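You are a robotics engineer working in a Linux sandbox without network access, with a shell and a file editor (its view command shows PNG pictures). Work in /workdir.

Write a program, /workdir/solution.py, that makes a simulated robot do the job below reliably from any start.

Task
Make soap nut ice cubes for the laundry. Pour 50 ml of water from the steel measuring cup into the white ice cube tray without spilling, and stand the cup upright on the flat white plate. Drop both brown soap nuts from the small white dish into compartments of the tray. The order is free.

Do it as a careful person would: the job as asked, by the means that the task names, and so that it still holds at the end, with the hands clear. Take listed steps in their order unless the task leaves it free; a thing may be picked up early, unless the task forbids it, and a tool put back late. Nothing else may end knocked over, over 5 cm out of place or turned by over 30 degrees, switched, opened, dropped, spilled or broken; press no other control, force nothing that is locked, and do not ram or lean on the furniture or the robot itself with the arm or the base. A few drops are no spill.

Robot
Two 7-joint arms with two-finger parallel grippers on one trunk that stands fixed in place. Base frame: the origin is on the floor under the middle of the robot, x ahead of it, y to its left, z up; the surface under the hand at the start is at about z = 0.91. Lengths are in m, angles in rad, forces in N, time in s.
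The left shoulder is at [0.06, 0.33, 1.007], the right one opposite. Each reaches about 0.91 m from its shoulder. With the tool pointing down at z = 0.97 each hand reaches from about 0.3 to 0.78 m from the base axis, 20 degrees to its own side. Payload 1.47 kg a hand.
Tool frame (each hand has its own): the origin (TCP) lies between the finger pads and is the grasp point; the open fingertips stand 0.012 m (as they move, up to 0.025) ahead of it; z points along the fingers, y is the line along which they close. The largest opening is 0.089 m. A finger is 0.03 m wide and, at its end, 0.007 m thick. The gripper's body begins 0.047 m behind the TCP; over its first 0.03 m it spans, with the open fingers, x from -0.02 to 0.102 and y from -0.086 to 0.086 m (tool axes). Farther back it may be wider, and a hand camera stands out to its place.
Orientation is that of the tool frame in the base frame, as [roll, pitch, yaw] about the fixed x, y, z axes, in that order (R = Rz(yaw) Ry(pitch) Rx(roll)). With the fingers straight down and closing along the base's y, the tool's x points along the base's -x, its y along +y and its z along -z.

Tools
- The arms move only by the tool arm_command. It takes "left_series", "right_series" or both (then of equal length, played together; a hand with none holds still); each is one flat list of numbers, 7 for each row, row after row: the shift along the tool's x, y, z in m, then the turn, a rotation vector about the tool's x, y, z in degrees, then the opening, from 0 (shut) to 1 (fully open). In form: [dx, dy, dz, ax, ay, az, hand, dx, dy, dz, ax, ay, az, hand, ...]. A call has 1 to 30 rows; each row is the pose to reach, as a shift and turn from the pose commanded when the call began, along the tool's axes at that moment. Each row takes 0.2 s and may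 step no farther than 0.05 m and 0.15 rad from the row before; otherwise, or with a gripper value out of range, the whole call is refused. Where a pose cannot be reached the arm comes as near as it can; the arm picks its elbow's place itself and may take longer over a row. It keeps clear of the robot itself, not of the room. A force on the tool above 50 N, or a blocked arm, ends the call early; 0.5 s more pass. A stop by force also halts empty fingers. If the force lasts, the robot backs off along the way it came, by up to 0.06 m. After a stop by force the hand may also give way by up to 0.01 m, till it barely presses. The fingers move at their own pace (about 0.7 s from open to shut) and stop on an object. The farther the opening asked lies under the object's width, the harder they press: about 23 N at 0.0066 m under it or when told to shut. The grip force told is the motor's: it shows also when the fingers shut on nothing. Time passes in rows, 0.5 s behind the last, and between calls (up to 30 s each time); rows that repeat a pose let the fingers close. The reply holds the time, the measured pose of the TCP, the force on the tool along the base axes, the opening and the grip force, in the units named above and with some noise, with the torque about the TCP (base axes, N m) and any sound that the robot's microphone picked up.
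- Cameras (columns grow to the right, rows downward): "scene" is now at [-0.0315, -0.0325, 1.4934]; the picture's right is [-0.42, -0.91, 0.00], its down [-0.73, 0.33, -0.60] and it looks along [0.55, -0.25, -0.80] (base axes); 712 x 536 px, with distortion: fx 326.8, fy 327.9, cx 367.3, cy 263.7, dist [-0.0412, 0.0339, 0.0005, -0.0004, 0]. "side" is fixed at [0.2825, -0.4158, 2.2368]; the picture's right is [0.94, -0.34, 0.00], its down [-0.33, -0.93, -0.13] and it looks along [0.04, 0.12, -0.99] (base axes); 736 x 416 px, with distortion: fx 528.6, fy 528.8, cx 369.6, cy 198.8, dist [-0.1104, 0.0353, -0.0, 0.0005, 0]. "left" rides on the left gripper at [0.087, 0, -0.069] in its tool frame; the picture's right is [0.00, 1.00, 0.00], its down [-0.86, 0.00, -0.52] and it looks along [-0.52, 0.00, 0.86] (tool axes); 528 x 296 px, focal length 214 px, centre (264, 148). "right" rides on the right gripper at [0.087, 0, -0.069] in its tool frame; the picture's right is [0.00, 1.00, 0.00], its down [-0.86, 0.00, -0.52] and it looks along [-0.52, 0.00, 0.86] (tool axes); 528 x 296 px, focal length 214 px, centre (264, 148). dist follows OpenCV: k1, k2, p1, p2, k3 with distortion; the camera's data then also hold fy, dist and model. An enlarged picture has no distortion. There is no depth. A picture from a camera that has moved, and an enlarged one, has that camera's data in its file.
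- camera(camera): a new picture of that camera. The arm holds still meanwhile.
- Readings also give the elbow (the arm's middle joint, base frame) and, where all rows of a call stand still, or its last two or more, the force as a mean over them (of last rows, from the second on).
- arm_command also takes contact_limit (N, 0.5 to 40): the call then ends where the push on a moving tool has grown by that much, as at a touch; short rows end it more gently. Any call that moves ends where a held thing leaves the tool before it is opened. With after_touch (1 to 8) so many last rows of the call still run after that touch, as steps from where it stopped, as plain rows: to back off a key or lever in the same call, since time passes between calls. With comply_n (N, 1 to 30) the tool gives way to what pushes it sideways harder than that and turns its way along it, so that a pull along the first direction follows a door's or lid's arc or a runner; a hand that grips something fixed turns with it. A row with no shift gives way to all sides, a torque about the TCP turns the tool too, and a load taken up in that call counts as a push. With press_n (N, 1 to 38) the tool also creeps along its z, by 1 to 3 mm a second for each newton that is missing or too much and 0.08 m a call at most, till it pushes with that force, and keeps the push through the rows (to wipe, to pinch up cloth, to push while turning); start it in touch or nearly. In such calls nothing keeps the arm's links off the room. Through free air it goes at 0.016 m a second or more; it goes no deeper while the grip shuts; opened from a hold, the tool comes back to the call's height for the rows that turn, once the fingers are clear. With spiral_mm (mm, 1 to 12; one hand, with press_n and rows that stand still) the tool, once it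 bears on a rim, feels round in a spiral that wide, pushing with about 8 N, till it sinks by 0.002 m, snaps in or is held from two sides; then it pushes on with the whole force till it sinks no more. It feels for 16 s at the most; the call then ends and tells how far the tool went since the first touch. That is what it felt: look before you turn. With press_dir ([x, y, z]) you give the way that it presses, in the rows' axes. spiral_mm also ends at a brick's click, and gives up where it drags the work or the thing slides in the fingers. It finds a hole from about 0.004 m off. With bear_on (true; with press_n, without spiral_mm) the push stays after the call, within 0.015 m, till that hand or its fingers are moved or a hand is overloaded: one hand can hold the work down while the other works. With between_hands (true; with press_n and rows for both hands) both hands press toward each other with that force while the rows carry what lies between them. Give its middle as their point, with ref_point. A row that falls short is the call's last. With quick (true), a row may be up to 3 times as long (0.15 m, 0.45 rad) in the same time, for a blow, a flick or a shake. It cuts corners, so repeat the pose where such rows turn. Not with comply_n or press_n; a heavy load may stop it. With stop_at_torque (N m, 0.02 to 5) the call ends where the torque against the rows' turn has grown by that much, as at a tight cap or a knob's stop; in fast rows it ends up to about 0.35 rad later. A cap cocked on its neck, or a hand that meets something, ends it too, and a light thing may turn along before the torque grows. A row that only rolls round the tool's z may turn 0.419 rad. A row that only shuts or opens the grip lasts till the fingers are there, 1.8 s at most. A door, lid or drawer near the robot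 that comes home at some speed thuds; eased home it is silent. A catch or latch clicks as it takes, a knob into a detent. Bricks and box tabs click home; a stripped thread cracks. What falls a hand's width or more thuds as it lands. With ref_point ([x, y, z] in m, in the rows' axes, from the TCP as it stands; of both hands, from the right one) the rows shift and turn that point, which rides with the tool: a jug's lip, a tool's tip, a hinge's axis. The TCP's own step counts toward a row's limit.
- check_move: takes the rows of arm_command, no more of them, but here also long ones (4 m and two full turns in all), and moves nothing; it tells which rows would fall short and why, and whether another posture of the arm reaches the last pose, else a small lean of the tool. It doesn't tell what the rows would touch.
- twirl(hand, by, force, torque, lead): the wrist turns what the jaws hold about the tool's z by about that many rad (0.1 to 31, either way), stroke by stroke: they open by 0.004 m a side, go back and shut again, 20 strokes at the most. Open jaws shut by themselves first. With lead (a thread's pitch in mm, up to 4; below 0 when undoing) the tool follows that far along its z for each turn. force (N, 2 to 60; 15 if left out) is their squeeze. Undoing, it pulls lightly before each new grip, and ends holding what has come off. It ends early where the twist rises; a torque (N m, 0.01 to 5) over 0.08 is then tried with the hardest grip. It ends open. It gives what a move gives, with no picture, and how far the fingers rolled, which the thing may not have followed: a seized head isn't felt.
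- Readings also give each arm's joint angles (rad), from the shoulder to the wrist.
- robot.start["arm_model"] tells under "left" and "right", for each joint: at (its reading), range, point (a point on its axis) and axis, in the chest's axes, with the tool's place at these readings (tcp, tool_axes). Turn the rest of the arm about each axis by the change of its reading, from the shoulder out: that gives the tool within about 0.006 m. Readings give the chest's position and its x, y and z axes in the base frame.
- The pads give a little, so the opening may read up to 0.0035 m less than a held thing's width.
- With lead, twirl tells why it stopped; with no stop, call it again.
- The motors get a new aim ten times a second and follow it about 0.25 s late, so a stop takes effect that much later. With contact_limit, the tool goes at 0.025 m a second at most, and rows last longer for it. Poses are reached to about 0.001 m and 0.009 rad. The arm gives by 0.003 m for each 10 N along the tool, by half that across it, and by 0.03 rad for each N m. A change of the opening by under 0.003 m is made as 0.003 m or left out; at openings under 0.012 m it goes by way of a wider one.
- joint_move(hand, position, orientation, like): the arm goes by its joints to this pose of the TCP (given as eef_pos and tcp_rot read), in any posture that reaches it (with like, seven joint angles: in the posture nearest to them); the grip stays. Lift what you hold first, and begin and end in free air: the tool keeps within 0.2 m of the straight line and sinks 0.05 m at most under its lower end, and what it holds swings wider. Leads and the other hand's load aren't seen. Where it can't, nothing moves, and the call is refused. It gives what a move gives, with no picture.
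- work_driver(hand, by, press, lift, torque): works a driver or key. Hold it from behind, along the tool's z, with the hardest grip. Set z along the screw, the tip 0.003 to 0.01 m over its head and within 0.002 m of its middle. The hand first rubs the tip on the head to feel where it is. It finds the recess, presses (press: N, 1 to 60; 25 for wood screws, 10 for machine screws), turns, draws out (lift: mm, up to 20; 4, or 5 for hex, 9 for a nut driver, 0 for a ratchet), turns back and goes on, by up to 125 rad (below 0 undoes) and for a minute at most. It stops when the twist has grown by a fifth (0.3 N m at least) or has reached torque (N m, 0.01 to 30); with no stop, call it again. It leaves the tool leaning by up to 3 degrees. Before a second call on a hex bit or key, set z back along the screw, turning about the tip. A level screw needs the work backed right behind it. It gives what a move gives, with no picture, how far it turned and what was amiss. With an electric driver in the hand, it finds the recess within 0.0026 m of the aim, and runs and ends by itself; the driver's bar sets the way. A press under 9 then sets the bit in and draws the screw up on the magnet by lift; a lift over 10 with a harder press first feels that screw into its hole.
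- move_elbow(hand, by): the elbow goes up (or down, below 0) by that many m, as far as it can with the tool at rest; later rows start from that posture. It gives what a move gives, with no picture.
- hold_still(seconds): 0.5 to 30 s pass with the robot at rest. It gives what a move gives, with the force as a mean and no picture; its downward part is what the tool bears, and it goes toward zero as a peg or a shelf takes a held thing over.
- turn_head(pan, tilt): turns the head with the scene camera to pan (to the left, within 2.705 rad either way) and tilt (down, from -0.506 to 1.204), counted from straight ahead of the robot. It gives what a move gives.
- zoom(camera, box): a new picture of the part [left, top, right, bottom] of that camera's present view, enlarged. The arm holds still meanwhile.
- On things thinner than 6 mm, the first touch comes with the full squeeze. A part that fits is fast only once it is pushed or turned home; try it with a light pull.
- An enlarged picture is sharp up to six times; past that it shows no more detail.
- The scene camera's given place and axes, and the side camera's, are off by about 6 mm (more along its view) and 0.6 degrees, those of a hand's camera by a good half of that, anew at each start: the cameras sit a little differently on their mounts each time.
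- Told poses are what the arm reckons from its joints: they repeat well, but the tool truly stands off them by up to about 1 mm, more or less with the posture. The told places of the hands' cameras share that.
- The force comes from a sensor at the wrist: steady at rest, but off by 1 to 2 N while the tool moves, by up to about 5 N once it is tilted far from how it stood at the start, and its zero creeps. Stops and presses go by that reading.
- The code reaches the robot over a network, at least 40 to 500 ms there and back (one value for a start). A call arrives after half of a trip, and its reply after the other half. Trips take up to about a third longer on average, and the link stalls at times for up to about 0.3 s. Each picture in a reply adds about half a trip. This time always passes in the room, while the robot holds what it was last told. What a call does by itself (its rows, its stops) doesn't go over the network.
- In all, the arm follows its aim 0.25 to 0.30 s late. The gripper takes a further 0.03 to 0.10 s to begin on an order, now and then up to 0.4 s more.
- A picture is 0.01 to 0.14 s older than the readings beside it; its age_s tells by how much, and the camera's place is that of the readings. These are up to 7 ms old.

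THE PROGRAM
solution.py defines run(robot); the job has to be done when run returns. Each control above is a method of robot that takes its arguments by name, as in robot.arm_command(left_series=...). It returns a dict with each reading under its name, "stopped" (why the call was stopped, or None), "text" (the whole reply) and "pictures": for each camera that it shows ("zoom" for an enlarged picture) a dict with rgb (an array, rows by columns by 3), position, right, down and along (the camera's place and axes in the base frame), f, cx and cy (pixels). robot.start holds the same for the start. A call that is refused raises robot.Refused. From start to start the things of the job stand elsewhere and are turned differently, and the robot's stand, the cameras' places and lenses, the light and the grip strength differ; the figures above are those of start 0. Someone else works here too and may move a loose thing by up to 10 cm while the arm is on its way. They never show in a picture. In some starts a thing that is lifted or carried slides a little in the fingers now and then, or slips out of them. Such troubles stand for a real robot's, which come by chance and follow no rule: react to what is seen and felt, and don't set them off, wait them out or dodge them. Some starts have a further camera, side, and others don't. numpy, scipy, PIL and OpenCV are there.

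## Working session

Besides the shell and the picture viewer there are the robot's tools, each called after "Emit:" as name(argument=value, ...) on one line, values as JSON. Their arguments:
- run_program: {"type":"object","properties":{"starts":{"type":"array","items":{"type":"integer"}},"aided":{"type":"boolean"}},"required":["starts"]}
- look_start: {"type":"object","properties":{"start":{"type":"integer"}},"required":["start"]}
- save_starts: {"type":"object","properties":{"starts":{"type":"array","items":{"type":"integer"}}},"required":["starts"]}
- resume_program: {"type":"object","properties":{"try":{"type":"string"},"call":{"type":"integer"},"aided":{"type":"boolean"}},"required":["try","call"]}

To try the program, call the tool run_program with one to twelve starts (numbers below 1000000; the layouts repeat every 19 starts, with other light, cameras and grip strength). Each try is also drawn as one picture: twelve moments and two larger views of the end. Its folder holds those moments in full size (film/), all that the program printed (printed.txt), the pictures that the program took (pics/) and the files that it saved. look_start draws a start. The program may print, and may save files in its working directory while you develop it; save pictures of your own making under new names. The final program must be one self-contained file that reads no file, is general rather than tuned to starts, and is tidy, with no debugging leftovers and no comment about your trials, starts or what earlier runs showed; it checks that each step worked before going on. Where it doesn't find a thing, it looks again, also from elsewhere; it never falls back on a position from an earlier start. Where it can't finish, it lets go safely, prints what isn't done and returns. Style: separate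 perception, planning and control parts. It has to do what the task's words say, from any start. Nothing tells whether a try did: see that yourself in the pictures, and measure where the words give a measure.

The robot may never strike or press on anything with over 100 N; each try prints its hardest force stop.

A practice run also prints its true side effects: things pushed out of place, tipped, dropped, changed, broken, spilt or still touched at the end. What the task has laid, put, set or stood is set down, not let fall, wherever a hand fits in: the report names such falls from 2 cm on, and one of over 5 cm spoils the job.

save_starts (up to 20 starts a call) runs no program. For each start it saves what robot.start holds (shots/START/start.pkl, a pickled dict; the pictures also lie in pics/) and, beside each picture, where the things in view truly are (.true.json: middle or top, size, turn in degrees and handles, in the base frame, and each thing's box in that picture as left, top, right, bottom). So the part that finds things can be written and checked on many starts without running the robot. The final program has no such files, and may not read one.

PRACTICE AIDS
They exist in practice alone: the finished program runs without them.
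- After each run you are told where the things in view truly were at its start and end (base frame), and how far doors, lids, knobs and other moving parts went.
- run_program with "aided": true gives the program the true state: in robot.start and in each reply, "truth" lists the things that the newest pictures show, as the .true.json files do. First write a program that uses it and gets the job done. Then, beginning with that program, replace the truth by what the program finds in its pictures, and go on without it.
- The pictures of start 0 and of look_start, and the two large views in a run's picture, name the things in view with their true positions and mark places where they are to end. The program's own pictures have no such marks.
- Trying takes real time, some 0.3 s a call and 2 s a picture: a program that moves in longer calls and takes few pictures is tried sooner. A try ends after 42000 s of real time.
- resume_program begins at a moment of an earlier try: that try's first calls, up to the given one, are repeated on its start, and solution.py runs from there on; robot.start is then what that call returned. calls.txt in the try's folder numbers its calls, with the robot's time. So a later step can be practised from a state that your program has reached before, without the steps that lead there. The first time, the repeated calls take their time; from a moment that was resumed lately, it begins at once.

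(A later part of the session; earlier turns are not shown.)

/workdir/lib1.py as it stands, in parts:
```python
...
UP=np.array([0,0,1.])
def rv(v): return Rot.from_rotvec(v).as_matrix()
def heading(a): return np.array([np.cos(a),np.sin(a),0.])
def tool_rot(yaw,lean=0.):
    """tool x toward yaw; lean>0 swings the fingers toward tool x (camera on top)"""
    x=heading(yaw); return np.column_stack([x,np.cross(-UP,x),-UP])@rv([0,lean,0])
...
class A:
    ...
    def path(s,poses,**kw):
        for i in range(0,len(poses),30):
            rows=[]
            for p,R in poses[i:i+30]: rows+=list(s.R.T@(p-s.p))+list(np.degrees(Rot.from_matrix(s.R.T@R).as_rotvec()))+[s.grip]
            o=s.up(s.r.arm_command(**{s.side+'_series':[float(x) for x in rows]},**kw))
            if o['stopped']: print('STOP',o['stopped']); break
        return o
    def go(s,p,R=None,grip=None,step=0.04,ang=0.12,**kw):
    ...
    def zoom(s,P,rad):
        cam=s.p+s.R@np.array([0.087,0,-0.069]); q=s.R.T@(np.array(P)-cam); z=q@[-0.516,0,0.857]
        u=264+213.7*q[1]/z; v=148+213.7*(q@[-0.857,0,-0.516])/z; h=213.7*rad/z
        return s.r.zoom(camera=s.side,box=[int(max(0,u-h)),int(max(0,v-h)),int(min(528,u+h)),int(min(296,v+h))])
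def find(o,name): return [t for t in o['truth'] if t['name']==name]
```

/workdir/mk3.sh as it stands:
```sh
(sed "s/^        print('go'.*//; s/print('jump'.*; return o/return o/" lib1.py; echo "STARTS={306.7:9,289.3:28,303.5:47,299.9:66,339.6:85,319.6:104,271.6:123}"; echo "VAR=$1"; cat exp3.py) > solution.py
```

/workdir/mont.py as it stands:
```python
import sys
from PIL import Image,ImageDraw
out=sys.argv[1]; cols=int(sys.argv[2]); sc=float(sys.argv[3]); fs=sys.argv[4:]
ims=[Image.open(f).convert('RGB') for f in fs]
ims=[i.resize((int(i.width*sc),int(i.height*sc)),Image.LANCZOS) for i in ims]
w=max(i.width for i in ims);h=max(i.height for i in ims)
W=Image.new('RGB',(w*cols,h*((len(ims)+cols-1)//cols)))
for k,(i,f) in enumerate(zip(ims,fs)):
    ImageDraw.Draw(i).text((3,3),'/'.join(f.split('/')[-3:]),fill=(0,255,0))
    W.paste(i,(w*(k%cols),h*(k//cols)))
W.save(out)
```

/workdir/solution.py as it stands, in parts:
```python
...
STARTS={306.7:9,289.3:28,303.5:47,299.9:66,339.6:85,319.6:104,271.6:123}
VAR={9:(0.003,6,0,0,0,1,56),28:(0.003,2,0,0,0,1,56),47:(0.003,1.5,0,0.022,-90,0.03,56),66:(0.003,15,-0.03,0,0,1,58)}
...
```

```bash
cd /workdir; ls runs; python3 mont.py v/a.png 4 0.95 $(for d in runs/007_*; do ls $d/pics/*.png | grep -v 000_ | sed -n '1p;2p;5p;6p'; done)
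```

```text
002_start0
003_start0
003_start1
003_start2
003_start3
003_start5
003_start9
004_start9
005_start9
006_start9
008_start28
008_start47
008_start66
008_start9ls: cannot access 'runs/007_*/pics/*.png': No such file or directory
Traceback (most recent call last):
  File "/workdir/mont.py", line 6, in <module>
    w=max(i.width for i in ims);h=max(i.height for i in ims)
ValueError: max() iterable argument is empty
```

View /workdir/v/a.png

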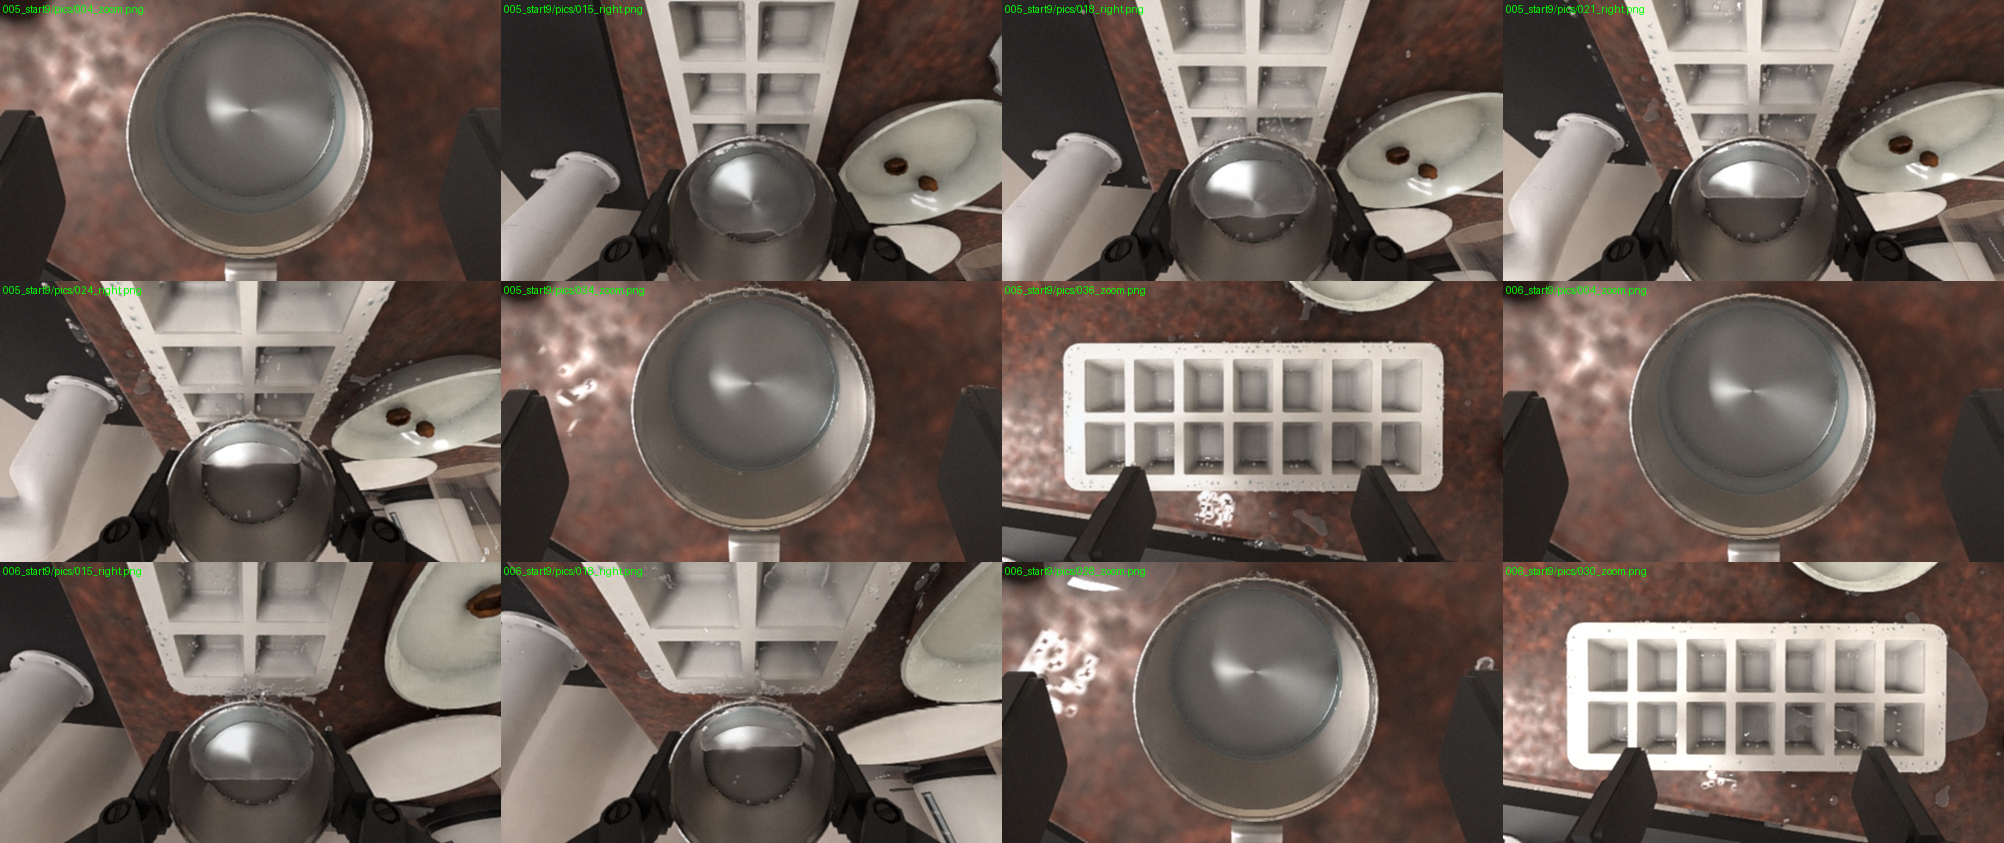

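```bash
cd /workdir; python3 mont.py v/a.png 4 0.95 $(for n in 9 28 47 66; do ls runs/008_start$n/pics/*.png | grep -v 000_ | sed -n '1p;2p;5p;6p'; done)
```

```text
(no output)
```

View /workdir/v/a.png

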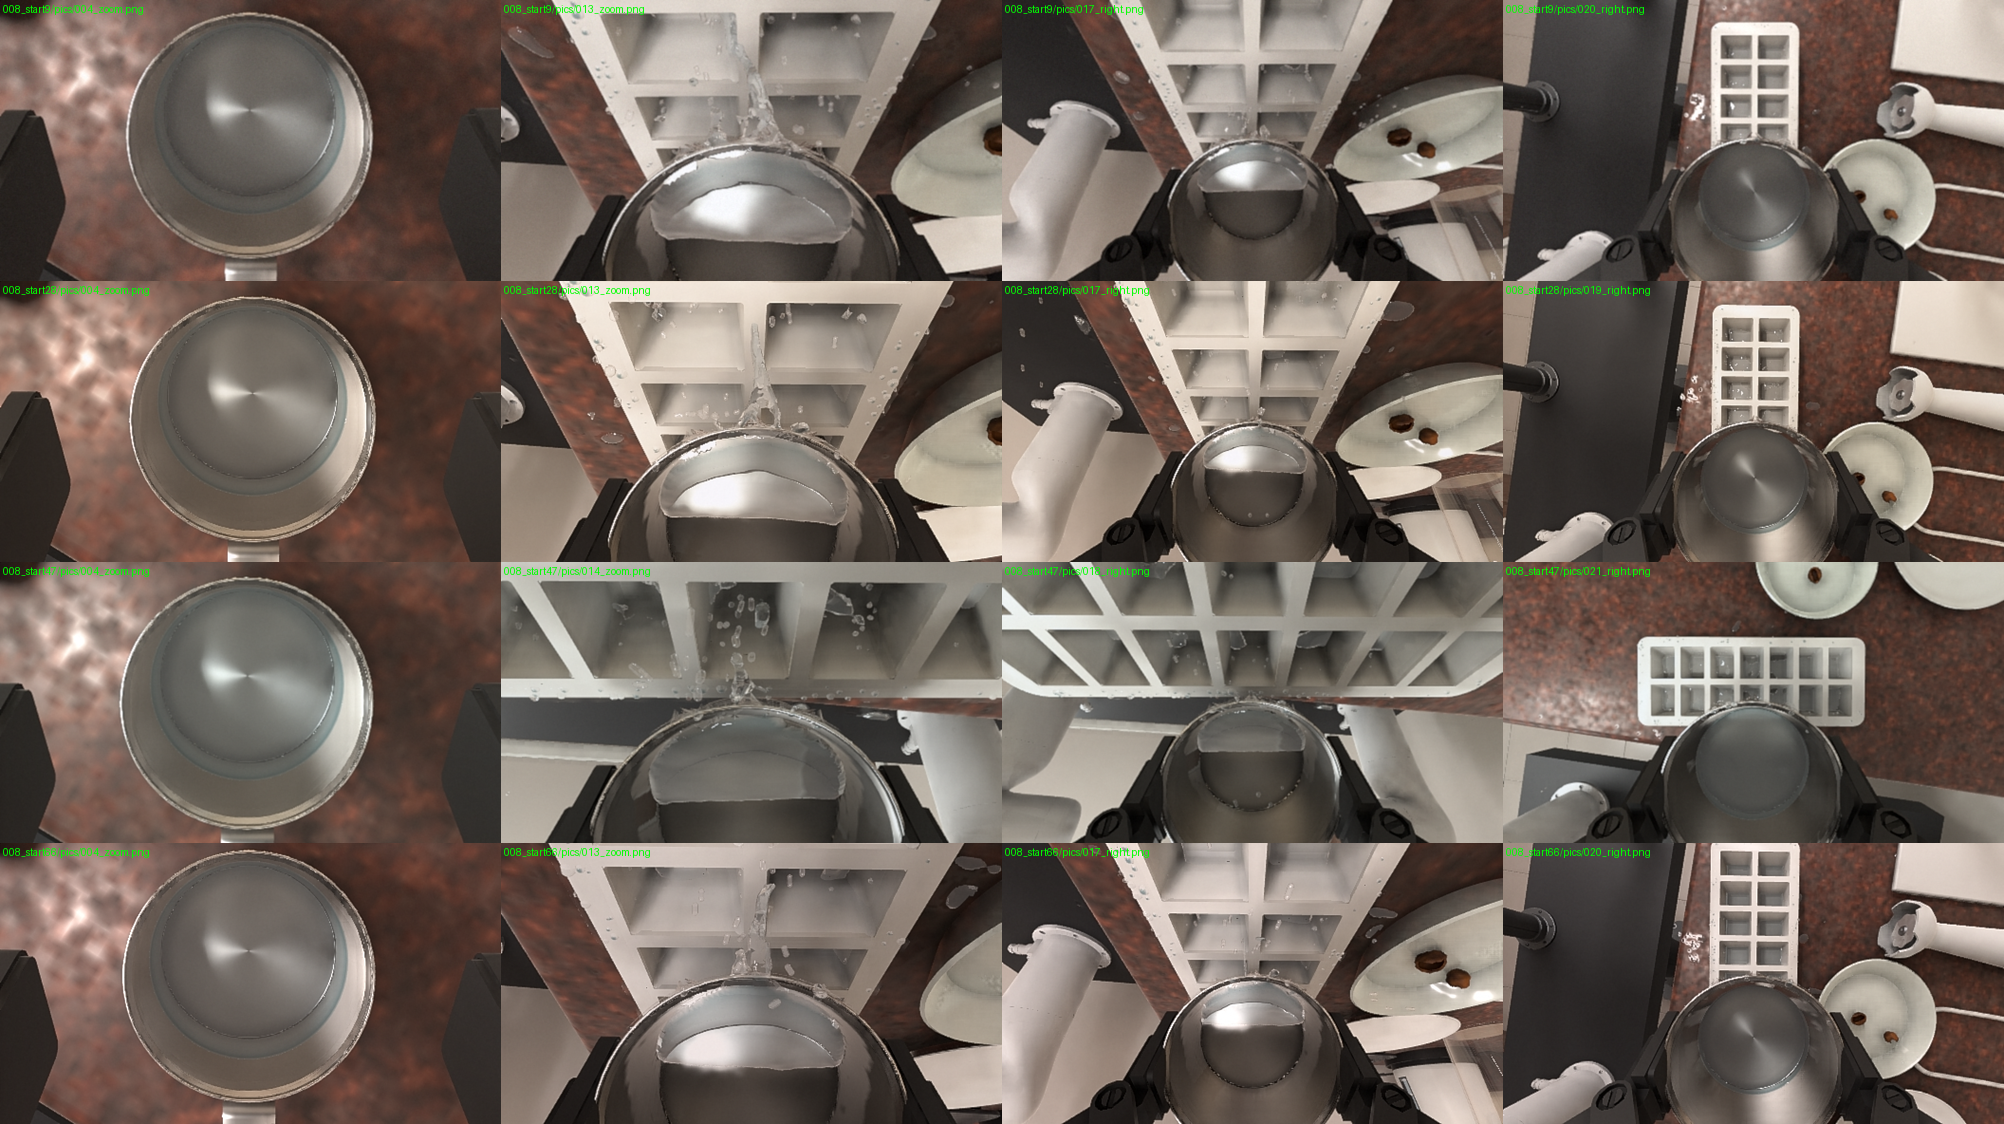

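```bash
cd /workdir; cat > exp4.py <<'E'
def run(robot):
    V=VAR[STARTS[robot.start['pictures']['scene']['f']]]
    CLEAR,RATE,ALONG,ACROSS,TURN,INSET,END=V
    print(V)
    a=A(robot,'right'); l=A(robot,'left')
    l.go([0.33,0.3,1.25])
    cup=find(robot.start,'measuring cup')[0]; tray=find(robot.start,'ice cube tray')[0]; plate=find(robot.start,'side plate')[0]
    c=np.array(cup['centre']); y=np.radians(cup['yaw']); c=c-0.0435*heading(y); c[2]=0.961
    t=np.array(tray['centre']); sc=np.array(plate['centre'])+[0.04,-0.185,0]; sc[2]=0.979
    lean=np.radians(30); yaw=y+np.pi
    R=tool_rot(yaw,lean)
    def view(c,yaws,first=False):
        for yw in yaws:
            p=c+heading(np.radians(yw))*0.02+[0,0,0.07]
            (a.jump if first else a.go)(p,tool_rot(np.radians(yw),0)); first=False
            a.zoom(c-[0,0,0.008],0.043)
    view(c,(100,30),True)
    a.go(c+[0,0,0.06],R); a.zoom(c,0.045)
    g=c-[0,0,0.014]
    a.go(g,R,step=0.015); a.go(g,R); a.go(g,R,grip=0.)
    g=a.p.copy(); dz=g[2]-0.961
    a.go(g+[0,0,0.06],step=0.01); robot.zoom(camera='right',box=[124,130,404,296])
    Rs=tool_rot(np.radians(-50),lean)
    def weigh(look=False,again=True):
        p=sc+[0,0,dz]
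        a.go(p+[0,0,0.04],Rs,step=0.025,ang=0.1); a.go(p+[0,0,0.0005],Rs,step=0.01); p=a.p.copy(); a.go(p,Rs,grip=1.)
        a.go(p+[0,0,0.09],Rs)
        if look: view(sc,(-50,90))
        a.go(sc+[-0.1,0,0.1],tool_rot(0,lean)); a.zoom(sc+[-0.085,-0.01,-0.05],0.04)
        if again:
            a.go(p+[0,0,0.09],Rs); a.go(p,Rs,step=0.02); a.go(p,Rs); a.go(p,Rs,grip=0.); a.go(p+[0,0,0.05],Rs,step=0.01)
    weigh()
    ty=np.radians(tray['yaw']%180)
    Ru=tool_rot(ty+np.radians(TURN),lean); d=heading(ty+np.radians(TURN))
    lip=t+heading(ty)*ALONG+heading(ty+np.pi/2)*ACROSS
    off=-0.039*d+dz*UP
    def pose(deg):
        th=np.radians(deg); T=rv(np.cross(UP,d)*th); h=0.051*np.cos(th)
        h=max(min(h,INSET/np.tan(max(th,.01))),h-0.032)+CLEAR
        return np.array([lip[0],lip[1],0.942+h])+T@off,T@Ru
    a.go(pose(0)[0]+[0,0,0.02],Ru,step=0.025,ang=0.1)
    a.path([pose(x) for x in np.linspace(0,22,7)]+[pose(22)]*2)
    n=int(np.ceil((END-22)/RATE))
    angs=list(np.linspace(22,END,n+1)[1:])+[END]*14+list(np.linspace(END,22,6)[1:])
    o=a.path([pose(x) for x in angs],**({'quick':True} if RATE>8.5 else {}))
    a.path([pose(x) for x in np.linspace(22,0,4)[1:]]+[(pose(0)[0]+[0,0,0.02*k],Ru) for k in range(1,4)])
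    o=robot.camera(camera='right'); print([(k['centre'],k['tilt']) for k in find(o,'measuring cup')])
    weigh(True)
    d=heading(0); Rd=tool_rot(0,lean); lip=np.array([0.40,-0.40,0.985]); off=-0.039*d+dz*UP
    def pose(deg):
        T=rv(np.cross(UP,d)*np.radians(deg)); return lip+T@off,T@Rd
    a.go(pose(0)[0]+[0,0,0.02],Rd)
    a.path([pose(x) for x in list(np.linspace(0,100,14))+[100]*12]); a.path([pose(x) for x in np.linspace(100,0,14)])
    a.go(a.p+[0,0,0.04])
    weigh(False,False)
    R=tool_rot(ty-np.pi/2,np.radians(31)); a.go(np.array([t[0],t[1],1.15])-R@[0.087,0,-0.069],R); robot.zoom(camera='right',box=[64,38,464,258])
E
sed -i 's/exp3.py/${2:-exp3.py}/' mk3.sh
sh mk3.sh "{9:(0.004,8.4,0,0,0,1,56),28:(0.004,4,0,0,0,1,58),47:(0.004,14,0,0,0,1,60),66:(0.004,8.4,0,0.010,-90,0.042,54),85:(0.004,8.4,-0.085,0,0,0.05,62),104:(0.004,8.4,0,0.022,-90,0.03,58)}" exp4.py
```

```text
(no output)
```

Emit:
run_program(starts=[9,28,47,66,85,104], aided=true)

```text
start 9: the program ran to its end; ended at 105 s after 55 calls; force stops 0; side effects: spilled 9 ml or g; something was spilt; picture: runs/009_start9/film.png
truly, at the start (base frame, m): measuring cup middle [0.342, -0.263, 0.936], turned -148.0 degrees; ice cube tray middle [0.375, 0.001, 0.926], turned 99.0 degrees; side plate middle [0.605, -0.235, 0.92], turned -90.0 degrees; soap nut middle [0.523, -0.058, 0.923], turned -99.0 degrees; soap nut middle [0.568, -0.075, 0.924], turned 156.0 degrees; whipping disc middle [0.547, 0.057, 0.942], turned to -0.0 degrees (shut 0.0, open 360.0); soap nut dish middle [0.536, -0.054, 0.925], turned -89.0 degrees; blender foot middle [0.624, 0.057, 0.941], turned -90.0 degrees
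truly, at the end (base frame, m): measuring cup middle [0.454, -0.387, 0.936], turned 145.0 degrees; ice cube tray middle [0.375, 0.001, 0.926], turned 99.0 degrees; side plate middle [0.605, -0.235, 0.92], turned -90.0 degrees; soap nut middle [0.523, -0.058, 0.923], turned -99.0 degrees; soap nut middle [0.568, -0.075, 0.924], turned 156.0 degrees; soap nut dish middle [0.536, -0.054, 0.925], turned -89.0 degrees; whipping disc middle [0.547, 0.057, 0.942], turned to -0.0 degrees (shut 0.0, open 360.0); blender foot middle [0.624, 0.057, 0.941], turned -90.0 degrees
truly, parts that move: whipping disc turns from 0 (shut) to 360 (open) degrees: -0 at the start, -0 to -0 on the way, -0 at the end; kitchen scale tare button slides from 0 (shut) to 2 (open) mm: -0 at the start, -0 to -0 on the way, -0 at the end; jar cupboard door turns from 0 (shut) to 108 (open) degrees: 0 at the start, 0 to 0 on the way, 0 at the end; kettle switch turns from 0 (shut) to 14 (open) degrees: 0 at the start, 0 to 0 on the way, 0 at the end; kettle lid turns from 0 (shut) to 82 (open) degrees: -0 at the start, -0 to -0 on the way, -0 at the end
(0.004, 8.4, 0, 0, 0, 1, 56)
[([0.388, -0.081, 1.029], 4)]
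STOP stopped in row 17 (right hand): the arm was blocked (forearm on something outside); the commanded pose is now the measured one
STOP stopped in row 8 (right hand): the held thing left the tool; the commanded pose is now the measured one
STOP stopped in row 15 (right hand): the arm was blocked; the commanded pose is now the measured one
STOP stopped in row 3 (right hand): the arm was blocked; the commanded pose is now the measured one

start 28: the program crashed; ended at 84 s after 46 calls; force stops 0; side effects: measuring cup tipped; spilled 35 ml or g; measuring cup is still touched; something was spilt; picture: runs/009_start28/film.png
truly, at the start (base frame, m): measuring cup middle [0.342, -0.263, 0.936], turned -148.0 degrees; ice cube tray middle [0.375, 0.001, 0.926], turned 99.0 degrees; side plate middle [0.605, -0.235, 0.92], turned -90.0 degrees; soap nut middle [0.523, -0.058, 0.923], turned -99.0 degrees; soap nut middle [0.568, -0.075, 0.924], turned 156.0 degrees; whipping disc middle [0.547, 0.057, 0.942], turned to -0.0 degrees (shut 0.0, open 360.0); soap nut dish middle [0.536, -0.054, 0.925], turned -89.0 degrees; blender foot middle [0.624, 0.057, 0.941], turned -90.0 degrees
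truly, at the end (base frame, m): measuring cup middle [0.374, -0.399, 1.073], turned 138.0 degrees; ice cube tray middle [0.375, 0.001, 0.926], turned 99.0 degrees; side plate middle [0.605, -0.235, 0.92], turned -90.0 degrees; soap nut middle [0.523, -0.058, 0.923], turned -99.0 degrees; soap nut middle [0.568, -0.075, 0.924], turned 156.0 degrees; kitchen scale tare button middle [0.55, -0.479, 0.929], slid to -0.0 (shut 0.0, open 0.002); kitchen scale middle [0.64, -0.43, 0.919], turned -94.0 degrees; soap nut dish middle [0.536, -0.054, 0.925], turned -89.0 degrees; kettle switch middle [0.802, -0.488, 0.948], turned to 0.0 degrees (shut 0.0, open 14.0); whipping disc middle [0.547, 0.057, 0.942], turned to -0.0 degrees (shut 0.0, open 360.0)
truly, parts that move: whipping disc turns from 0 (shut) to 360 (open) degrees: -0 at the start, -0 to -0 on the way, -0 at the end; kitchen scale tare button slides from 0 (shut) to 2 (open) mm: -0 at the start, -0 to -0 on the way, -0 at the end; jar cupboard door turns from 0 (shut) to 108 (open) degrees: 0 at the start, 0 to 0 on the way, 0 at the end; kettle switch turns from 0 (shut) to 14 (open) degrees: 0 at the start, 0 to 0 on the way, 0 at the end; kettle lid turns from 0 (shut) to 82 (open) degrees: -0 at the start, -0 to -0 on the way, -0 at the end
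(0.004, 4, 0, 0, 0, 1, 58)
[([0.387, -0.081, 1.03], 0)]
STOP stopped in row 17 (right hand): the arm was blocked (forearm on something outside); the commanded pose is now the measured one
STOP stopped in row 15 (right hand): the arm was blocked; the commanded pose is now the measured one
Traceback (most recent call last):
  File "solution.py", line 119, in run
    a.path([pose(x) for x in list(np.linspace(0,100,14))+[100]*12]); a.path([pose(x) for x in np.linspace(100,0,14)])
                                                                     ~~~~~~^^^^^^^^^^^^^^^^^^^^^^^^^^^^^^^^^^^^^^^^^^
  File "solution.py", line 39, in path
    o=s.up(s.r.arm_command(**{s.side+'_series':[float(x) for x in rows]},**kw))
           ~~~~~~~~~~~~~~~^^^^^^^^^^^^^^^^^^^^^^^^^^^^^^^^^^^^^^^^^^^^^^^^^^^^
Refused: row 1 steps farther than a row can; nothing moved

start 47: the program crashed; ended at 102 s after 46 calls; force stops 0; side effects: measuring cup tipped; spilled 33 ml or g; measuring cup is still touched; something was spilt; picture: runs/009_start47/film.png
truly, at the start (base frame, m): measuring cup middle [0.341, -0.263, 0.936], turned -148.0 degrees; ice cube tray middle [0.375, 0.001, 0.926], turned 99.0 degrees; side plate middle [0.605, -0.235, 0.92], turned -90.0 degrees; soap nut middle [0.523, -0.058, 0.923], turned -99.0 degrees; soap nut middle [0.568, -0.075, 0.924], turned 156.0 degrees; whipping disc middle [0.547, 0.057, 0.942], turned to -0.0 degrees (shut 0.0, open 360.0); soap nut dish middle [0.536, -0.054, 0.925], turned -89.0 degrees; blender foot middle [0.624, 0.057, 0.941], turned -90.0 degrees; glass bowl middle [0.685, 0.3, 0.97], turned -90.0 degrees
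truly, at the end (base frame, m): measuring cup middle [0.372, -0.401, 1.066], turned 157.0 degrees; ice cube tray middle [0.375, 0.001, 0.926], turned 99.0 degrees; side plate middle [0.605, -0.235, 0.92], turned -90.0 degrees; soap nut middle [0.523, -0.058, 0.923], turned -99.0 degrees; soap nut middle [0.568, -0.075, 0.924], turned 156.0 degrees; kitchen scale tare button middle [0.55, -0.479, 0.929], slid to -0.0 (shut 0.0, open 0.002); kitchen scale middle [0.64, -0.43, 0.919], turned -94.0 degrees; soap nut dish middle [0.536, -0.054, 0.925], turned -89.0 degrees; kettle switch middle [0.802, -0.488, 0.948], turned to 0.0 degrees (shut 0.0, open 14.0); whipping disc middle [0.547, 0.057, 0.942], turned to -0.0 degrees (shut 0.0, open 360.0)
truly, parts that move: whipping disc turns from 0 (shut) to 360 (open) degrees: -0 at the start, -0 to -0 on the way, -0 at the end; kitchen scale tare button slides from 0 (shut) to 2 (open) mm: -0 at the start, -0 to -0 on the way, -0 at the end; jar cupboard door turns from 0 (shut) to 108 (open) degrees: 0 at the start, 0 to 0 on the way, 0 at the end; kettle switch turns from 0 (shut) to 14 (open) degrees: 0 at the start, 0 to 0 on the way, 0 at the end; kettle lid turns from 0 (shut) to 82 (open) degrees: -0 at the start, -0 to -0 on the way, -0 at the end
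(0.004, 14, 0, 0, 0, 1, 60)
[([0.387, -0.079, 1.03], 0)]
STOP stopped in row 17 (right hand): the arm was blocked; the commanded pose is now the measured one
STOP stopped in row 15 (right hand): the arm was blocked; the commanded pose is now the measured one
Traceback (most recent call last):
  File "solution.py", line 119, in run
    a.path([pose(x) for x in list(np.linspace(0,100,14))+[100]*12]); a.path([pose(x) for x in np.linspace(100,0,14)])
                                                                     ~~~~~~^^^^^^^^^^^^^^^^^^^^^^^^^^^^^^^^^^^^^^^^^^
  File "solution.py", line 39, in path
    o=s.up(s.r.arm_command(**{s.side+'_series':[float(x) for x in rows]},**kw))
           ~~~~~~~~~~~~~~~^^^^^^^^^^^^^^^^^^^^^^^^^^^^^^^^^^^^^^^^^^^^^^^^^^^^
Refused: row 1 steps farther than a row can; nothing moved

start 66: the program crashed; ended at 84 s after 46 calls; force stops 0; side effects: measuring cup tipped; spilled 42 ml or g; measuring cup is still touched; something was spilt; picture: runs/009_start66/film.png
truly, at the start (base frame, m): measuring cup middle [0.341, -0.263, 0.936], turned -148.0 degrees; ice cube tray middle [0.375, 0.001, 0.926], turned 99.0 degrees; side plate middle [0.605, -0.235, 0.92], turned -90.0 degrees; soap nut middle [0.523, -0.058, 0.923], turned -99.0 degrees; soap nut middle [0.568, -0.075, 0.924], turned 156.0 degrees; whipping disc middle [0.547, 0.057, 0.942], turned to -0.0 degrees (shut 0.0, open 360.0); soap nut dish middle [0.536, -0.054, 0.925], turned -89.0 degrees; blender foot middle [0.624, 0.057, 0.941], turned -90.0 degrees; glass bowl middle [0.685, 0.3, 0.97], turned -90.0 degrees
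truly, at the end (base frame, m): measuring cup middle [0.369, -0.401, 1.066], turned 171.0 degrees; ice cube tray middle [0.375, 0.001, 0.926], turned 99.0 degrees; side plate middle [0.605, -0.235, 0.92], turned -90.0 degrees; soap nut middle [0.523, -0.058, 0.923], turned -99.0 degrees; soap nut middle [0.568, -0.075, 0.924], turned 156.0 degrees; kitchen scale tare button middle [0.55, -0.479, 0.929], slid to -0.0 (shut 0.0, open 0.002); kitchen scale middle [0.64, -0.43, 0.919], turned -94.0 degrees; soap nut dish middle [0.536, -0.054, 0.925], turned -89.0 degrees; kettle switch middle [0.802, -0.488, 0.948], turned to 0.0 degrees (shut 0.0, open 14.0); whipping disc middle [0.547, 0.057, 0.942], turned to -0.0 degrees (shut 0.0, open 360.0)
truly, parts that move: whipping disc turns from 0 (shut) to 360 (open) degrees: -0 at the start, -0 to -0 on the way, -0 at the end; kitchen scale tare button slides from 0 (shut) to 2 (open) mm: -0 at the start, -0 to -0 on the way, -0 at the end; jar cupboard door turns from 0 (shut) to 108 (open) degrees: 0 at the start, 0 to 0 on the way, 0 at the end; kettle switch turns from 0 (shut) to 14 (open) degrees: 0 at the start, 0 to 0 on the way, 0 at the end; kettle lid turns from 0 (shut) to 82 (open) degrees: -0 at the start, -0 to -0 on the way, -0 at the end
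(0.004, 8.4, 0, 0.01, -90, 0.042, 54)
[([0.285, -0.013, 1.032], 1)]
STOP stopped in row 19 (right hand): the arm was blocked (forearm on something outside); the commanded pose is now the measured one
STOP stopped in row 14 (right hand): the arm was blocked; the commanded pose is now the measured one
Traceback (most recent call last):
  File "solution.py", line 119, in run
    a.path([pose(x) for x in list(np.linspace(0,100,14))+[100]*12]); a.path([pose(x) for x in np.linspace(100,0,14)])
                                                                     ~~~~~~^^^^^^^^^^^^^^^^^^^^^^^^^^^^^^^^^^^^^^^^^^
  File "solution.py", line 39, in path
    o=s.up(s.r.arm_command(**{s.side+'_series':[float(x) for x in rows]},**kw))
           ~~~~~~~~~~~~~~~^^^^^^^^^^^^^^^^^^^^^^^^^^^^^^^^^^^^^^^^^^^^^^^^^^^^
Refused: row 1 steps farther than a row can; nothing moved

start 85: the program crashed; ended at 85 s after 46 calls; force stops 0; side effects: measuring cup tipped; spilled 78 ml or g; ice tray was pushed out of place; measuring cup is still touched; something was spilt; picture: runs/009_start85/film.png
truly, at the start (base frame, m): measuring cup middle [0.342, -0.262, 0.936], turned -148.0 degrees; ice cube tray middle [0.375, 0.001, 0.926], turned 99.0 degrees; side plate middle [0.605, -0.235, 0.92], turned -90.0 degrees; soap nut middle [0.523, -0.058, 0.923], turned -99.0 degrees; soap nut middle [0.568, -0.075, 0.924], turned 156.0 degrees; whipping disc middle [0.547, 0.057, 0.942], turned to -0.0 degrees (shut 0.0, open 360.0); soap nut dish middle [0.536, -0.054, 0.925], turned -89.0 degrees; blender foot middle [0.624, 0.057, 0.941], turned -90.0 degrees; glass bowl middle [0.685, 0.3, 0.97], turned -90.0 degrees; stick blender middle [0.816, 0.056, 0.938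], turned -90.0 degrees; white board middle [0.685, 0.3, 0.914], turned -88.0 degrees
truly, at the end (base frame, m): measuring cup middle [0.364, -0.402, 1.069], turned 53.0 degrees; ice cube tray middle [0.35, 0.049, 0.926], turned 95.0 degrees; side plate middle [0.605, -0.235, 0.92], turned -90.0 degrees; soap nut middle [0.523, -0.058, 0.923], turned -99.0 degrees; soap nut middle [0.568, -0.075, 0.924], turned 156.0 degrees; kitchen scale tare button middle [0.55, -0.479, 0.929], slid to -0.0 (shut 0.0, open 0.002); kitchen scale middle [0.64, -0.43, 0.919], turned -94.0 degrees; soap nut dish middle [0.536, -0.054, 0.925], turned -89.0 degrees; kettle switch middle [0.802, -0.488, 0.948], turned to 0.0 degrees (shut 0.0, open 14.0); whipping disc middle [0.547, 0.057, 0.942], turned to -0.0 degrees (shut 0.0, open 360.0)
truly, parts that move: whipping disc turns from 0 (shut) to 360 (open) degrees: -0 at the start, -0 to -0 on the way, -0 at the end; kitchen scale tare button slides from 0 (shut) to 2 (open) mm: -0 at the start, -0 to -0 on the way, -0 at the end; jar cupboard door turns from 0 (shut) to 108 (open) degrees: 0 at the start, 0 to 0 on the way, 0 at the end; kettle switch turns from 0 (shut) to 14 (open) degrees: 0 at the start, 0 to 0 on the way, 0 at the end; kettle lid turns from 0 (shut) to 82 (open) degrees: -0 at the start, -0 to -0 on the way, -0 at the end
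(0.004, 8.4, -0.085, 0, 0, 0.05, 62)
[([0.399, -0.162, 0.999], 6)]
STOP stopped in row 16 (right hand): the arm was blocked (forearm on something outside); the commanded pose is now the measured one
STOP stopped in row 15 (right hand): the arm was blocked; the commanded pose is now the measured one
Traceback (most recent call last):
  File "solution.py", line 119, in run
    a.path([pose(x) for x in list(np.linspace(0,100,14))+[100]*12]); a.path([pose(x) for x in np.linspace(100,0,14)])
                                                                     ~~~~~~^^^^^^^^^^^^^^^^^^^^^^^^^^^^^^^^^^^^^^^^^^
  File "solution.py", line 39, in path
    o=s.up(s.r.arm_command(**{s.side+'_series':[float(x) for x in rows]},**kw))
           ~~~~~~~~~~~~~~~^^^^^^^^^^^^^^^^^^^^^^^^^^^^^^^^^^^^^^^^^^^^^^^^^^^^
Refused: row 1 steps farther than a row can; nothing moved

start 104: the program crashed; ended at 79 s after 46 calls; force stops 0; side effects: measuring cup tipped; spilled 38 ml or g; measuring cup is still touched; something was spilt; picture: runs/009_start104/film.png
truly, at the start (base frame, m): measuring cup middle [0.342, -0.263, 0.936], turned -148.0 degrees; ice cube tray middle [0.375, 0.001, 0.926], turned 99.0 degrees; side plate middle [0.605, -0.235, 0.92], turned -90.0 degrees; soap nut middle [0.523, -0.058, 0.923], turned -99.0 degrees; soap nut middle [0.568, -0.075, 0.924], turned 156.0 degrees; whipping disc middle [0.547, 0.057, 0.942], turned to -0.0 degrees (shut 0.0, open 360.0); soap nut dish middle [0.536, -0.054, 0.925], turned -89.0 degrees; blender foot middle [0.624, 0.057, 0.941], turned -90.0 degrees; kitchen scale tare button middle [0.55, -0.479, 0.929], slid to -0.0 (shut 0.0, open 0.002)
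truly, at the end (base frame, m): measuring cup middle [0.368, -0.401, 1.067], turned 173.0 degrees; ice cube tray middle [0.375, 0.001, 0.926], turned 99.0 degrees; side plate middle [0.605, -0.235, 0.92], turned -90.0 degrees; soap nut middle [0.523, -0.058, 0.923], turned -99.0 degrees; soap nut middle [0.568, -0.075, 0.924], turned 156.0 degrees; kitchen scale tare button middle [0.55, -0.479, 0.929], slid to -0.0 (shut 0.0, open 0.002); kitchen scale middle [0.64, -0.43, 0.919], turned -94.0 degrees; soap nut dish middle [0.536, -0.054, 0.925], turned -89.0 degrees; kettle switch middle [0.802, -0.488, 0.948], turned to 0.0 degrees (shut 0.0, open 14.0); whipping disc middle [0.547, 0.057, 0.942], turned to -0.0 degrees (shut 0.0, open 360.0)
truly, parts that move: whipping disc turns from 0 (shut) to 360 (open) degrees: -0 at the start, -0 to -0 on the way, -0 at the end; kitchen scale tare button slides from 0 (shut) to 2 (open) mm: -0 at the start, -0 to -0 on the way, -0 at the end; jar cupboard door turns from 0 (shut) to 108 (open) degrees: 0 at the start, 0 to 0 on the way, 0 at the end; kettle switch turns from 0 (shut) to 14 (open) degrees: 0 at the start, 0 to 0 on the way, 0 at the end; kettle lid turns from 0 (shut) to 82 (open) degrees: -0 at the start, -0 to -0 on the way, -0 at the end
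(0.004, 8.4, 0, 0.022, -90, 0.03, 58)
[([0.271, -0.014, 1.033], 0)]
STOP stopped in row 21 (right hand): the arm was blocked; the commanded pose is now the measured one
STOP stopped in row 14 (right hand): the arm was blocked; the commanded pose is now the measured one
Traceback (most recent call last):
  File "solution.py", line 119, in run
    a.path([pose(x) for x in list(np.linspace(0,100,14))+[100]*12]); a.path([pose(x) for x in np.linspace(100,0,14)])
                                                                     ~~~~~~^^^^^^^^^^^^^^^^^^^^^^^^^^^^^^^^^^^^^^^^^^
  File "solution.py", line 39, in path
    o=s.up(s.r.arm_command(**{s.side+'_series':[float(x) for x in rows]},**kw))
           ~~~~~~~~~~~~~~~^^^^^^^^^^^^^^^^^^^^^^^^^^^^^^^^^^^^^^^^^^^^^^^^^^^^
Refused: row 1 steps farther than a row can; nothing moved
```

```bash
cd /workdir; ls runs | tail -7; ls runs/009_start9/pics/*.png | xargs -n1 basename | tr '\n' ' '
```

```text
008_start9
009_start104
009_start28
009_start47
009_start66
009_start85
009_start9
000_left.png 000_right.png 000_scene.png 000_side.png 003_zoom.png 006_zoom.png 008_zoom.png 014_zoom.png 022_zoom.png 035_right.png 043_zoom.png 046_zoom.png 048_zoom.png 068_zoom.png 070_zoom.png 
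```

```bash
cd /workdir; python3 mont.py v/a.png 6 0.62 $(for n in 9 28 47 66 85 104; do ls runs/009_start$n/pics/*.png | grep -v 000_ | sed -n '1p;4p;5p;6p;8p;9p'; done); cat runs/009_start9/calls.txt | tr '\n' ';' | sed 's/arm_command/a/g'
```

```text
1 2.0 s a;2 4.2 s joint_move;3 4.4 s zoom;4 7.4 s a;5 7.6 s zoom;6 9.4 s a;7 9.6 s zoom;8 11.4 s a;9 12.3 s a;10 13.8 s a;11 15.9 s a;12 16.1 s zoom;13 20.0 s a;14 21.5 s a;15 23.0 s a;16 24.3 s a;17 26.8 s a;18 27.0 s zoom;19 29.4 s a;20 31.1 s a;21 32.0 s a;22 33.4 s a;23 35.4 s a;24 41.5 s a;25 44.0 s a;26 49.5 s a;27 51.4 s a;28 51.6 s camera;29 57.9 s a;30 59.4 s a;31 60.9 s a;32 62.3 s a;33 64.0 s a;34 64.2 s zoom;35 69.1 s a;36 69.3 s zoom;37 72.1 s a;38 72.2 s zoom;39 74.7 s a;40 76.4 s a;41 77.3 s a;42 78.7 s a;43 80.6 s a;44 83.1 s a;45 86.8 s a;46 88.7 s a;47 89.8 s a;48 94.3 s a;49 95.8 s a;50 97.2 s a;51 98.6 s a;52 101.2 s a;53 101.4 s zoom;54 104.6 s a;55 104.8 s zoom;
```

View /workdir/v/a.png

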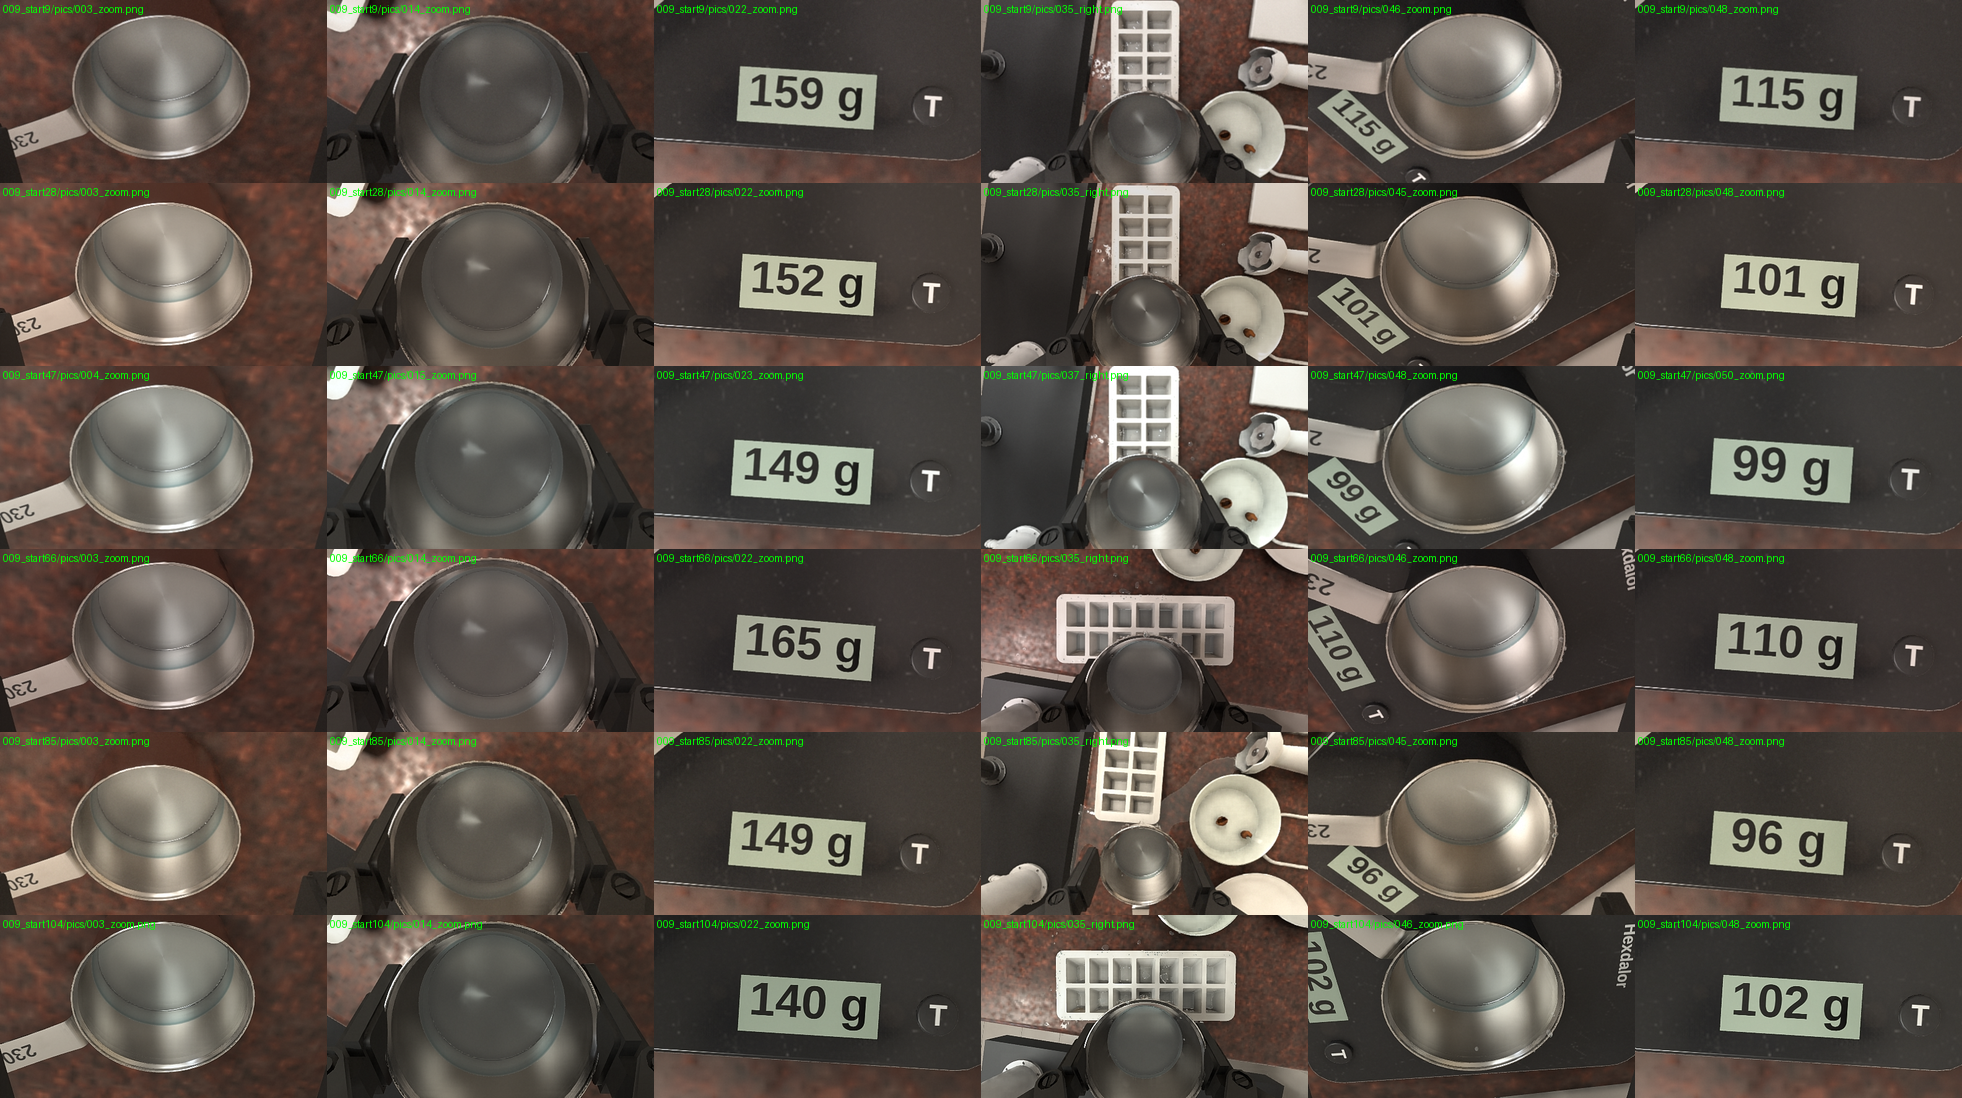

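```bash
cd /workdir; python3 mont.py v/a.png 6 0.5 runs/009_start85/film/0[3-9]*.png runs/009_start85/film/1*.png runs/009_start9/film/0[5-9]*.png runs/009_start9/film/1*.png runs/009_start9/pics/068_zoom.png runs/009_start9/pics/070_zoom.png;  cat runs/009_start85/calls.txt | tr '\n' ';' | sed 's/arm_command/a/g'
```

```text
1 2.8 s a;2 4.8 s joint_move;3 5.0 s zoom;4 7.9 s a;5 8.0 s zoom;6 9.8 s a;7 9.9 s zoom;8 11.7 s a;9 12.6 s a;10 14.0 s a;11 15.8 s a;12 16.0 s zoom;13 19.7 s a;14 21.4 s a;15 22.2 s a;16 23.5 s a;17 25.7 s a;18 25.9 s zoom;19 28.3 s a;20 30.0 s a;21 30.9 s a;22 32.2 s a;23 34.2 s a;24 40.0 s a;25 42.5 s a;26 47.9 s a;27 49.8 s a;28 49.9 s camera;29 55.9 s a;30 57.5 s a;31 59.0 s a;32 60.2 s a;33 61.9 s a;34 62.0 s zoom;35 66.6 s a;36 66.7 s zoom;37 69.0 s a;38 69.2 s zoom;39 72.3 s a;40 74.7 s a;41 75.6 s a;42 77.0 s a;43 78.6 s a;44 80.9 s a;45 84.3 s a;
```

View /workdir/v/a.png

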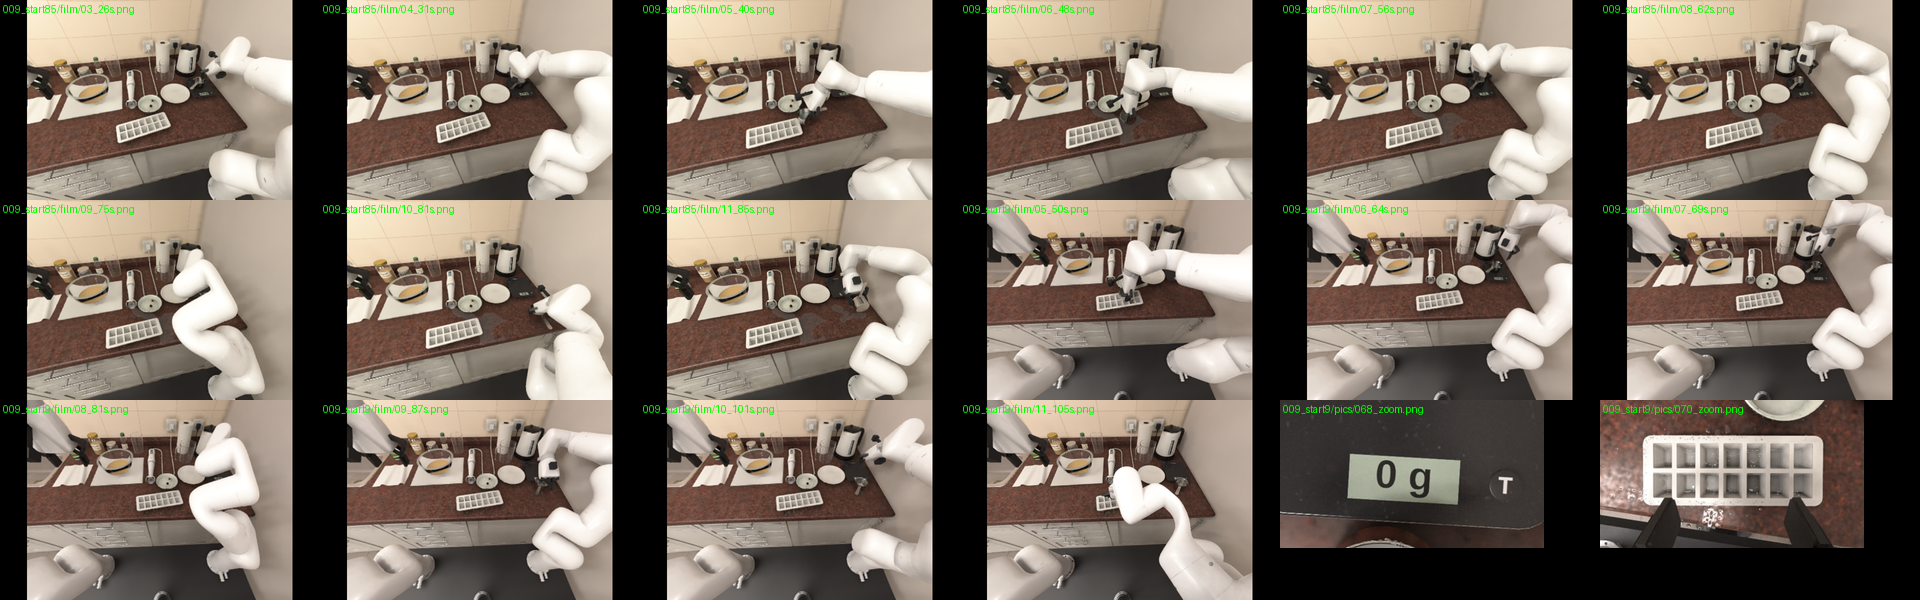

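```bash
cd /workdir; python3 - <<'E'
from PIL import Image
import glob
W=Image.new('RGB',(1860,800))
fs=[sorted(glob.glob(f'runs/009_start{n}/pics/*zoom.png'))[k] for n,k in ((28,1),(47,5))]
for i,f in enumerate(fs):
    W.paste(Image.open(f).crop((110,15,420,282)).resize((930,800),Image.BICUBIC),(930*i,0))
W.save('v/a.png')
E
```

```text
(no output)
```

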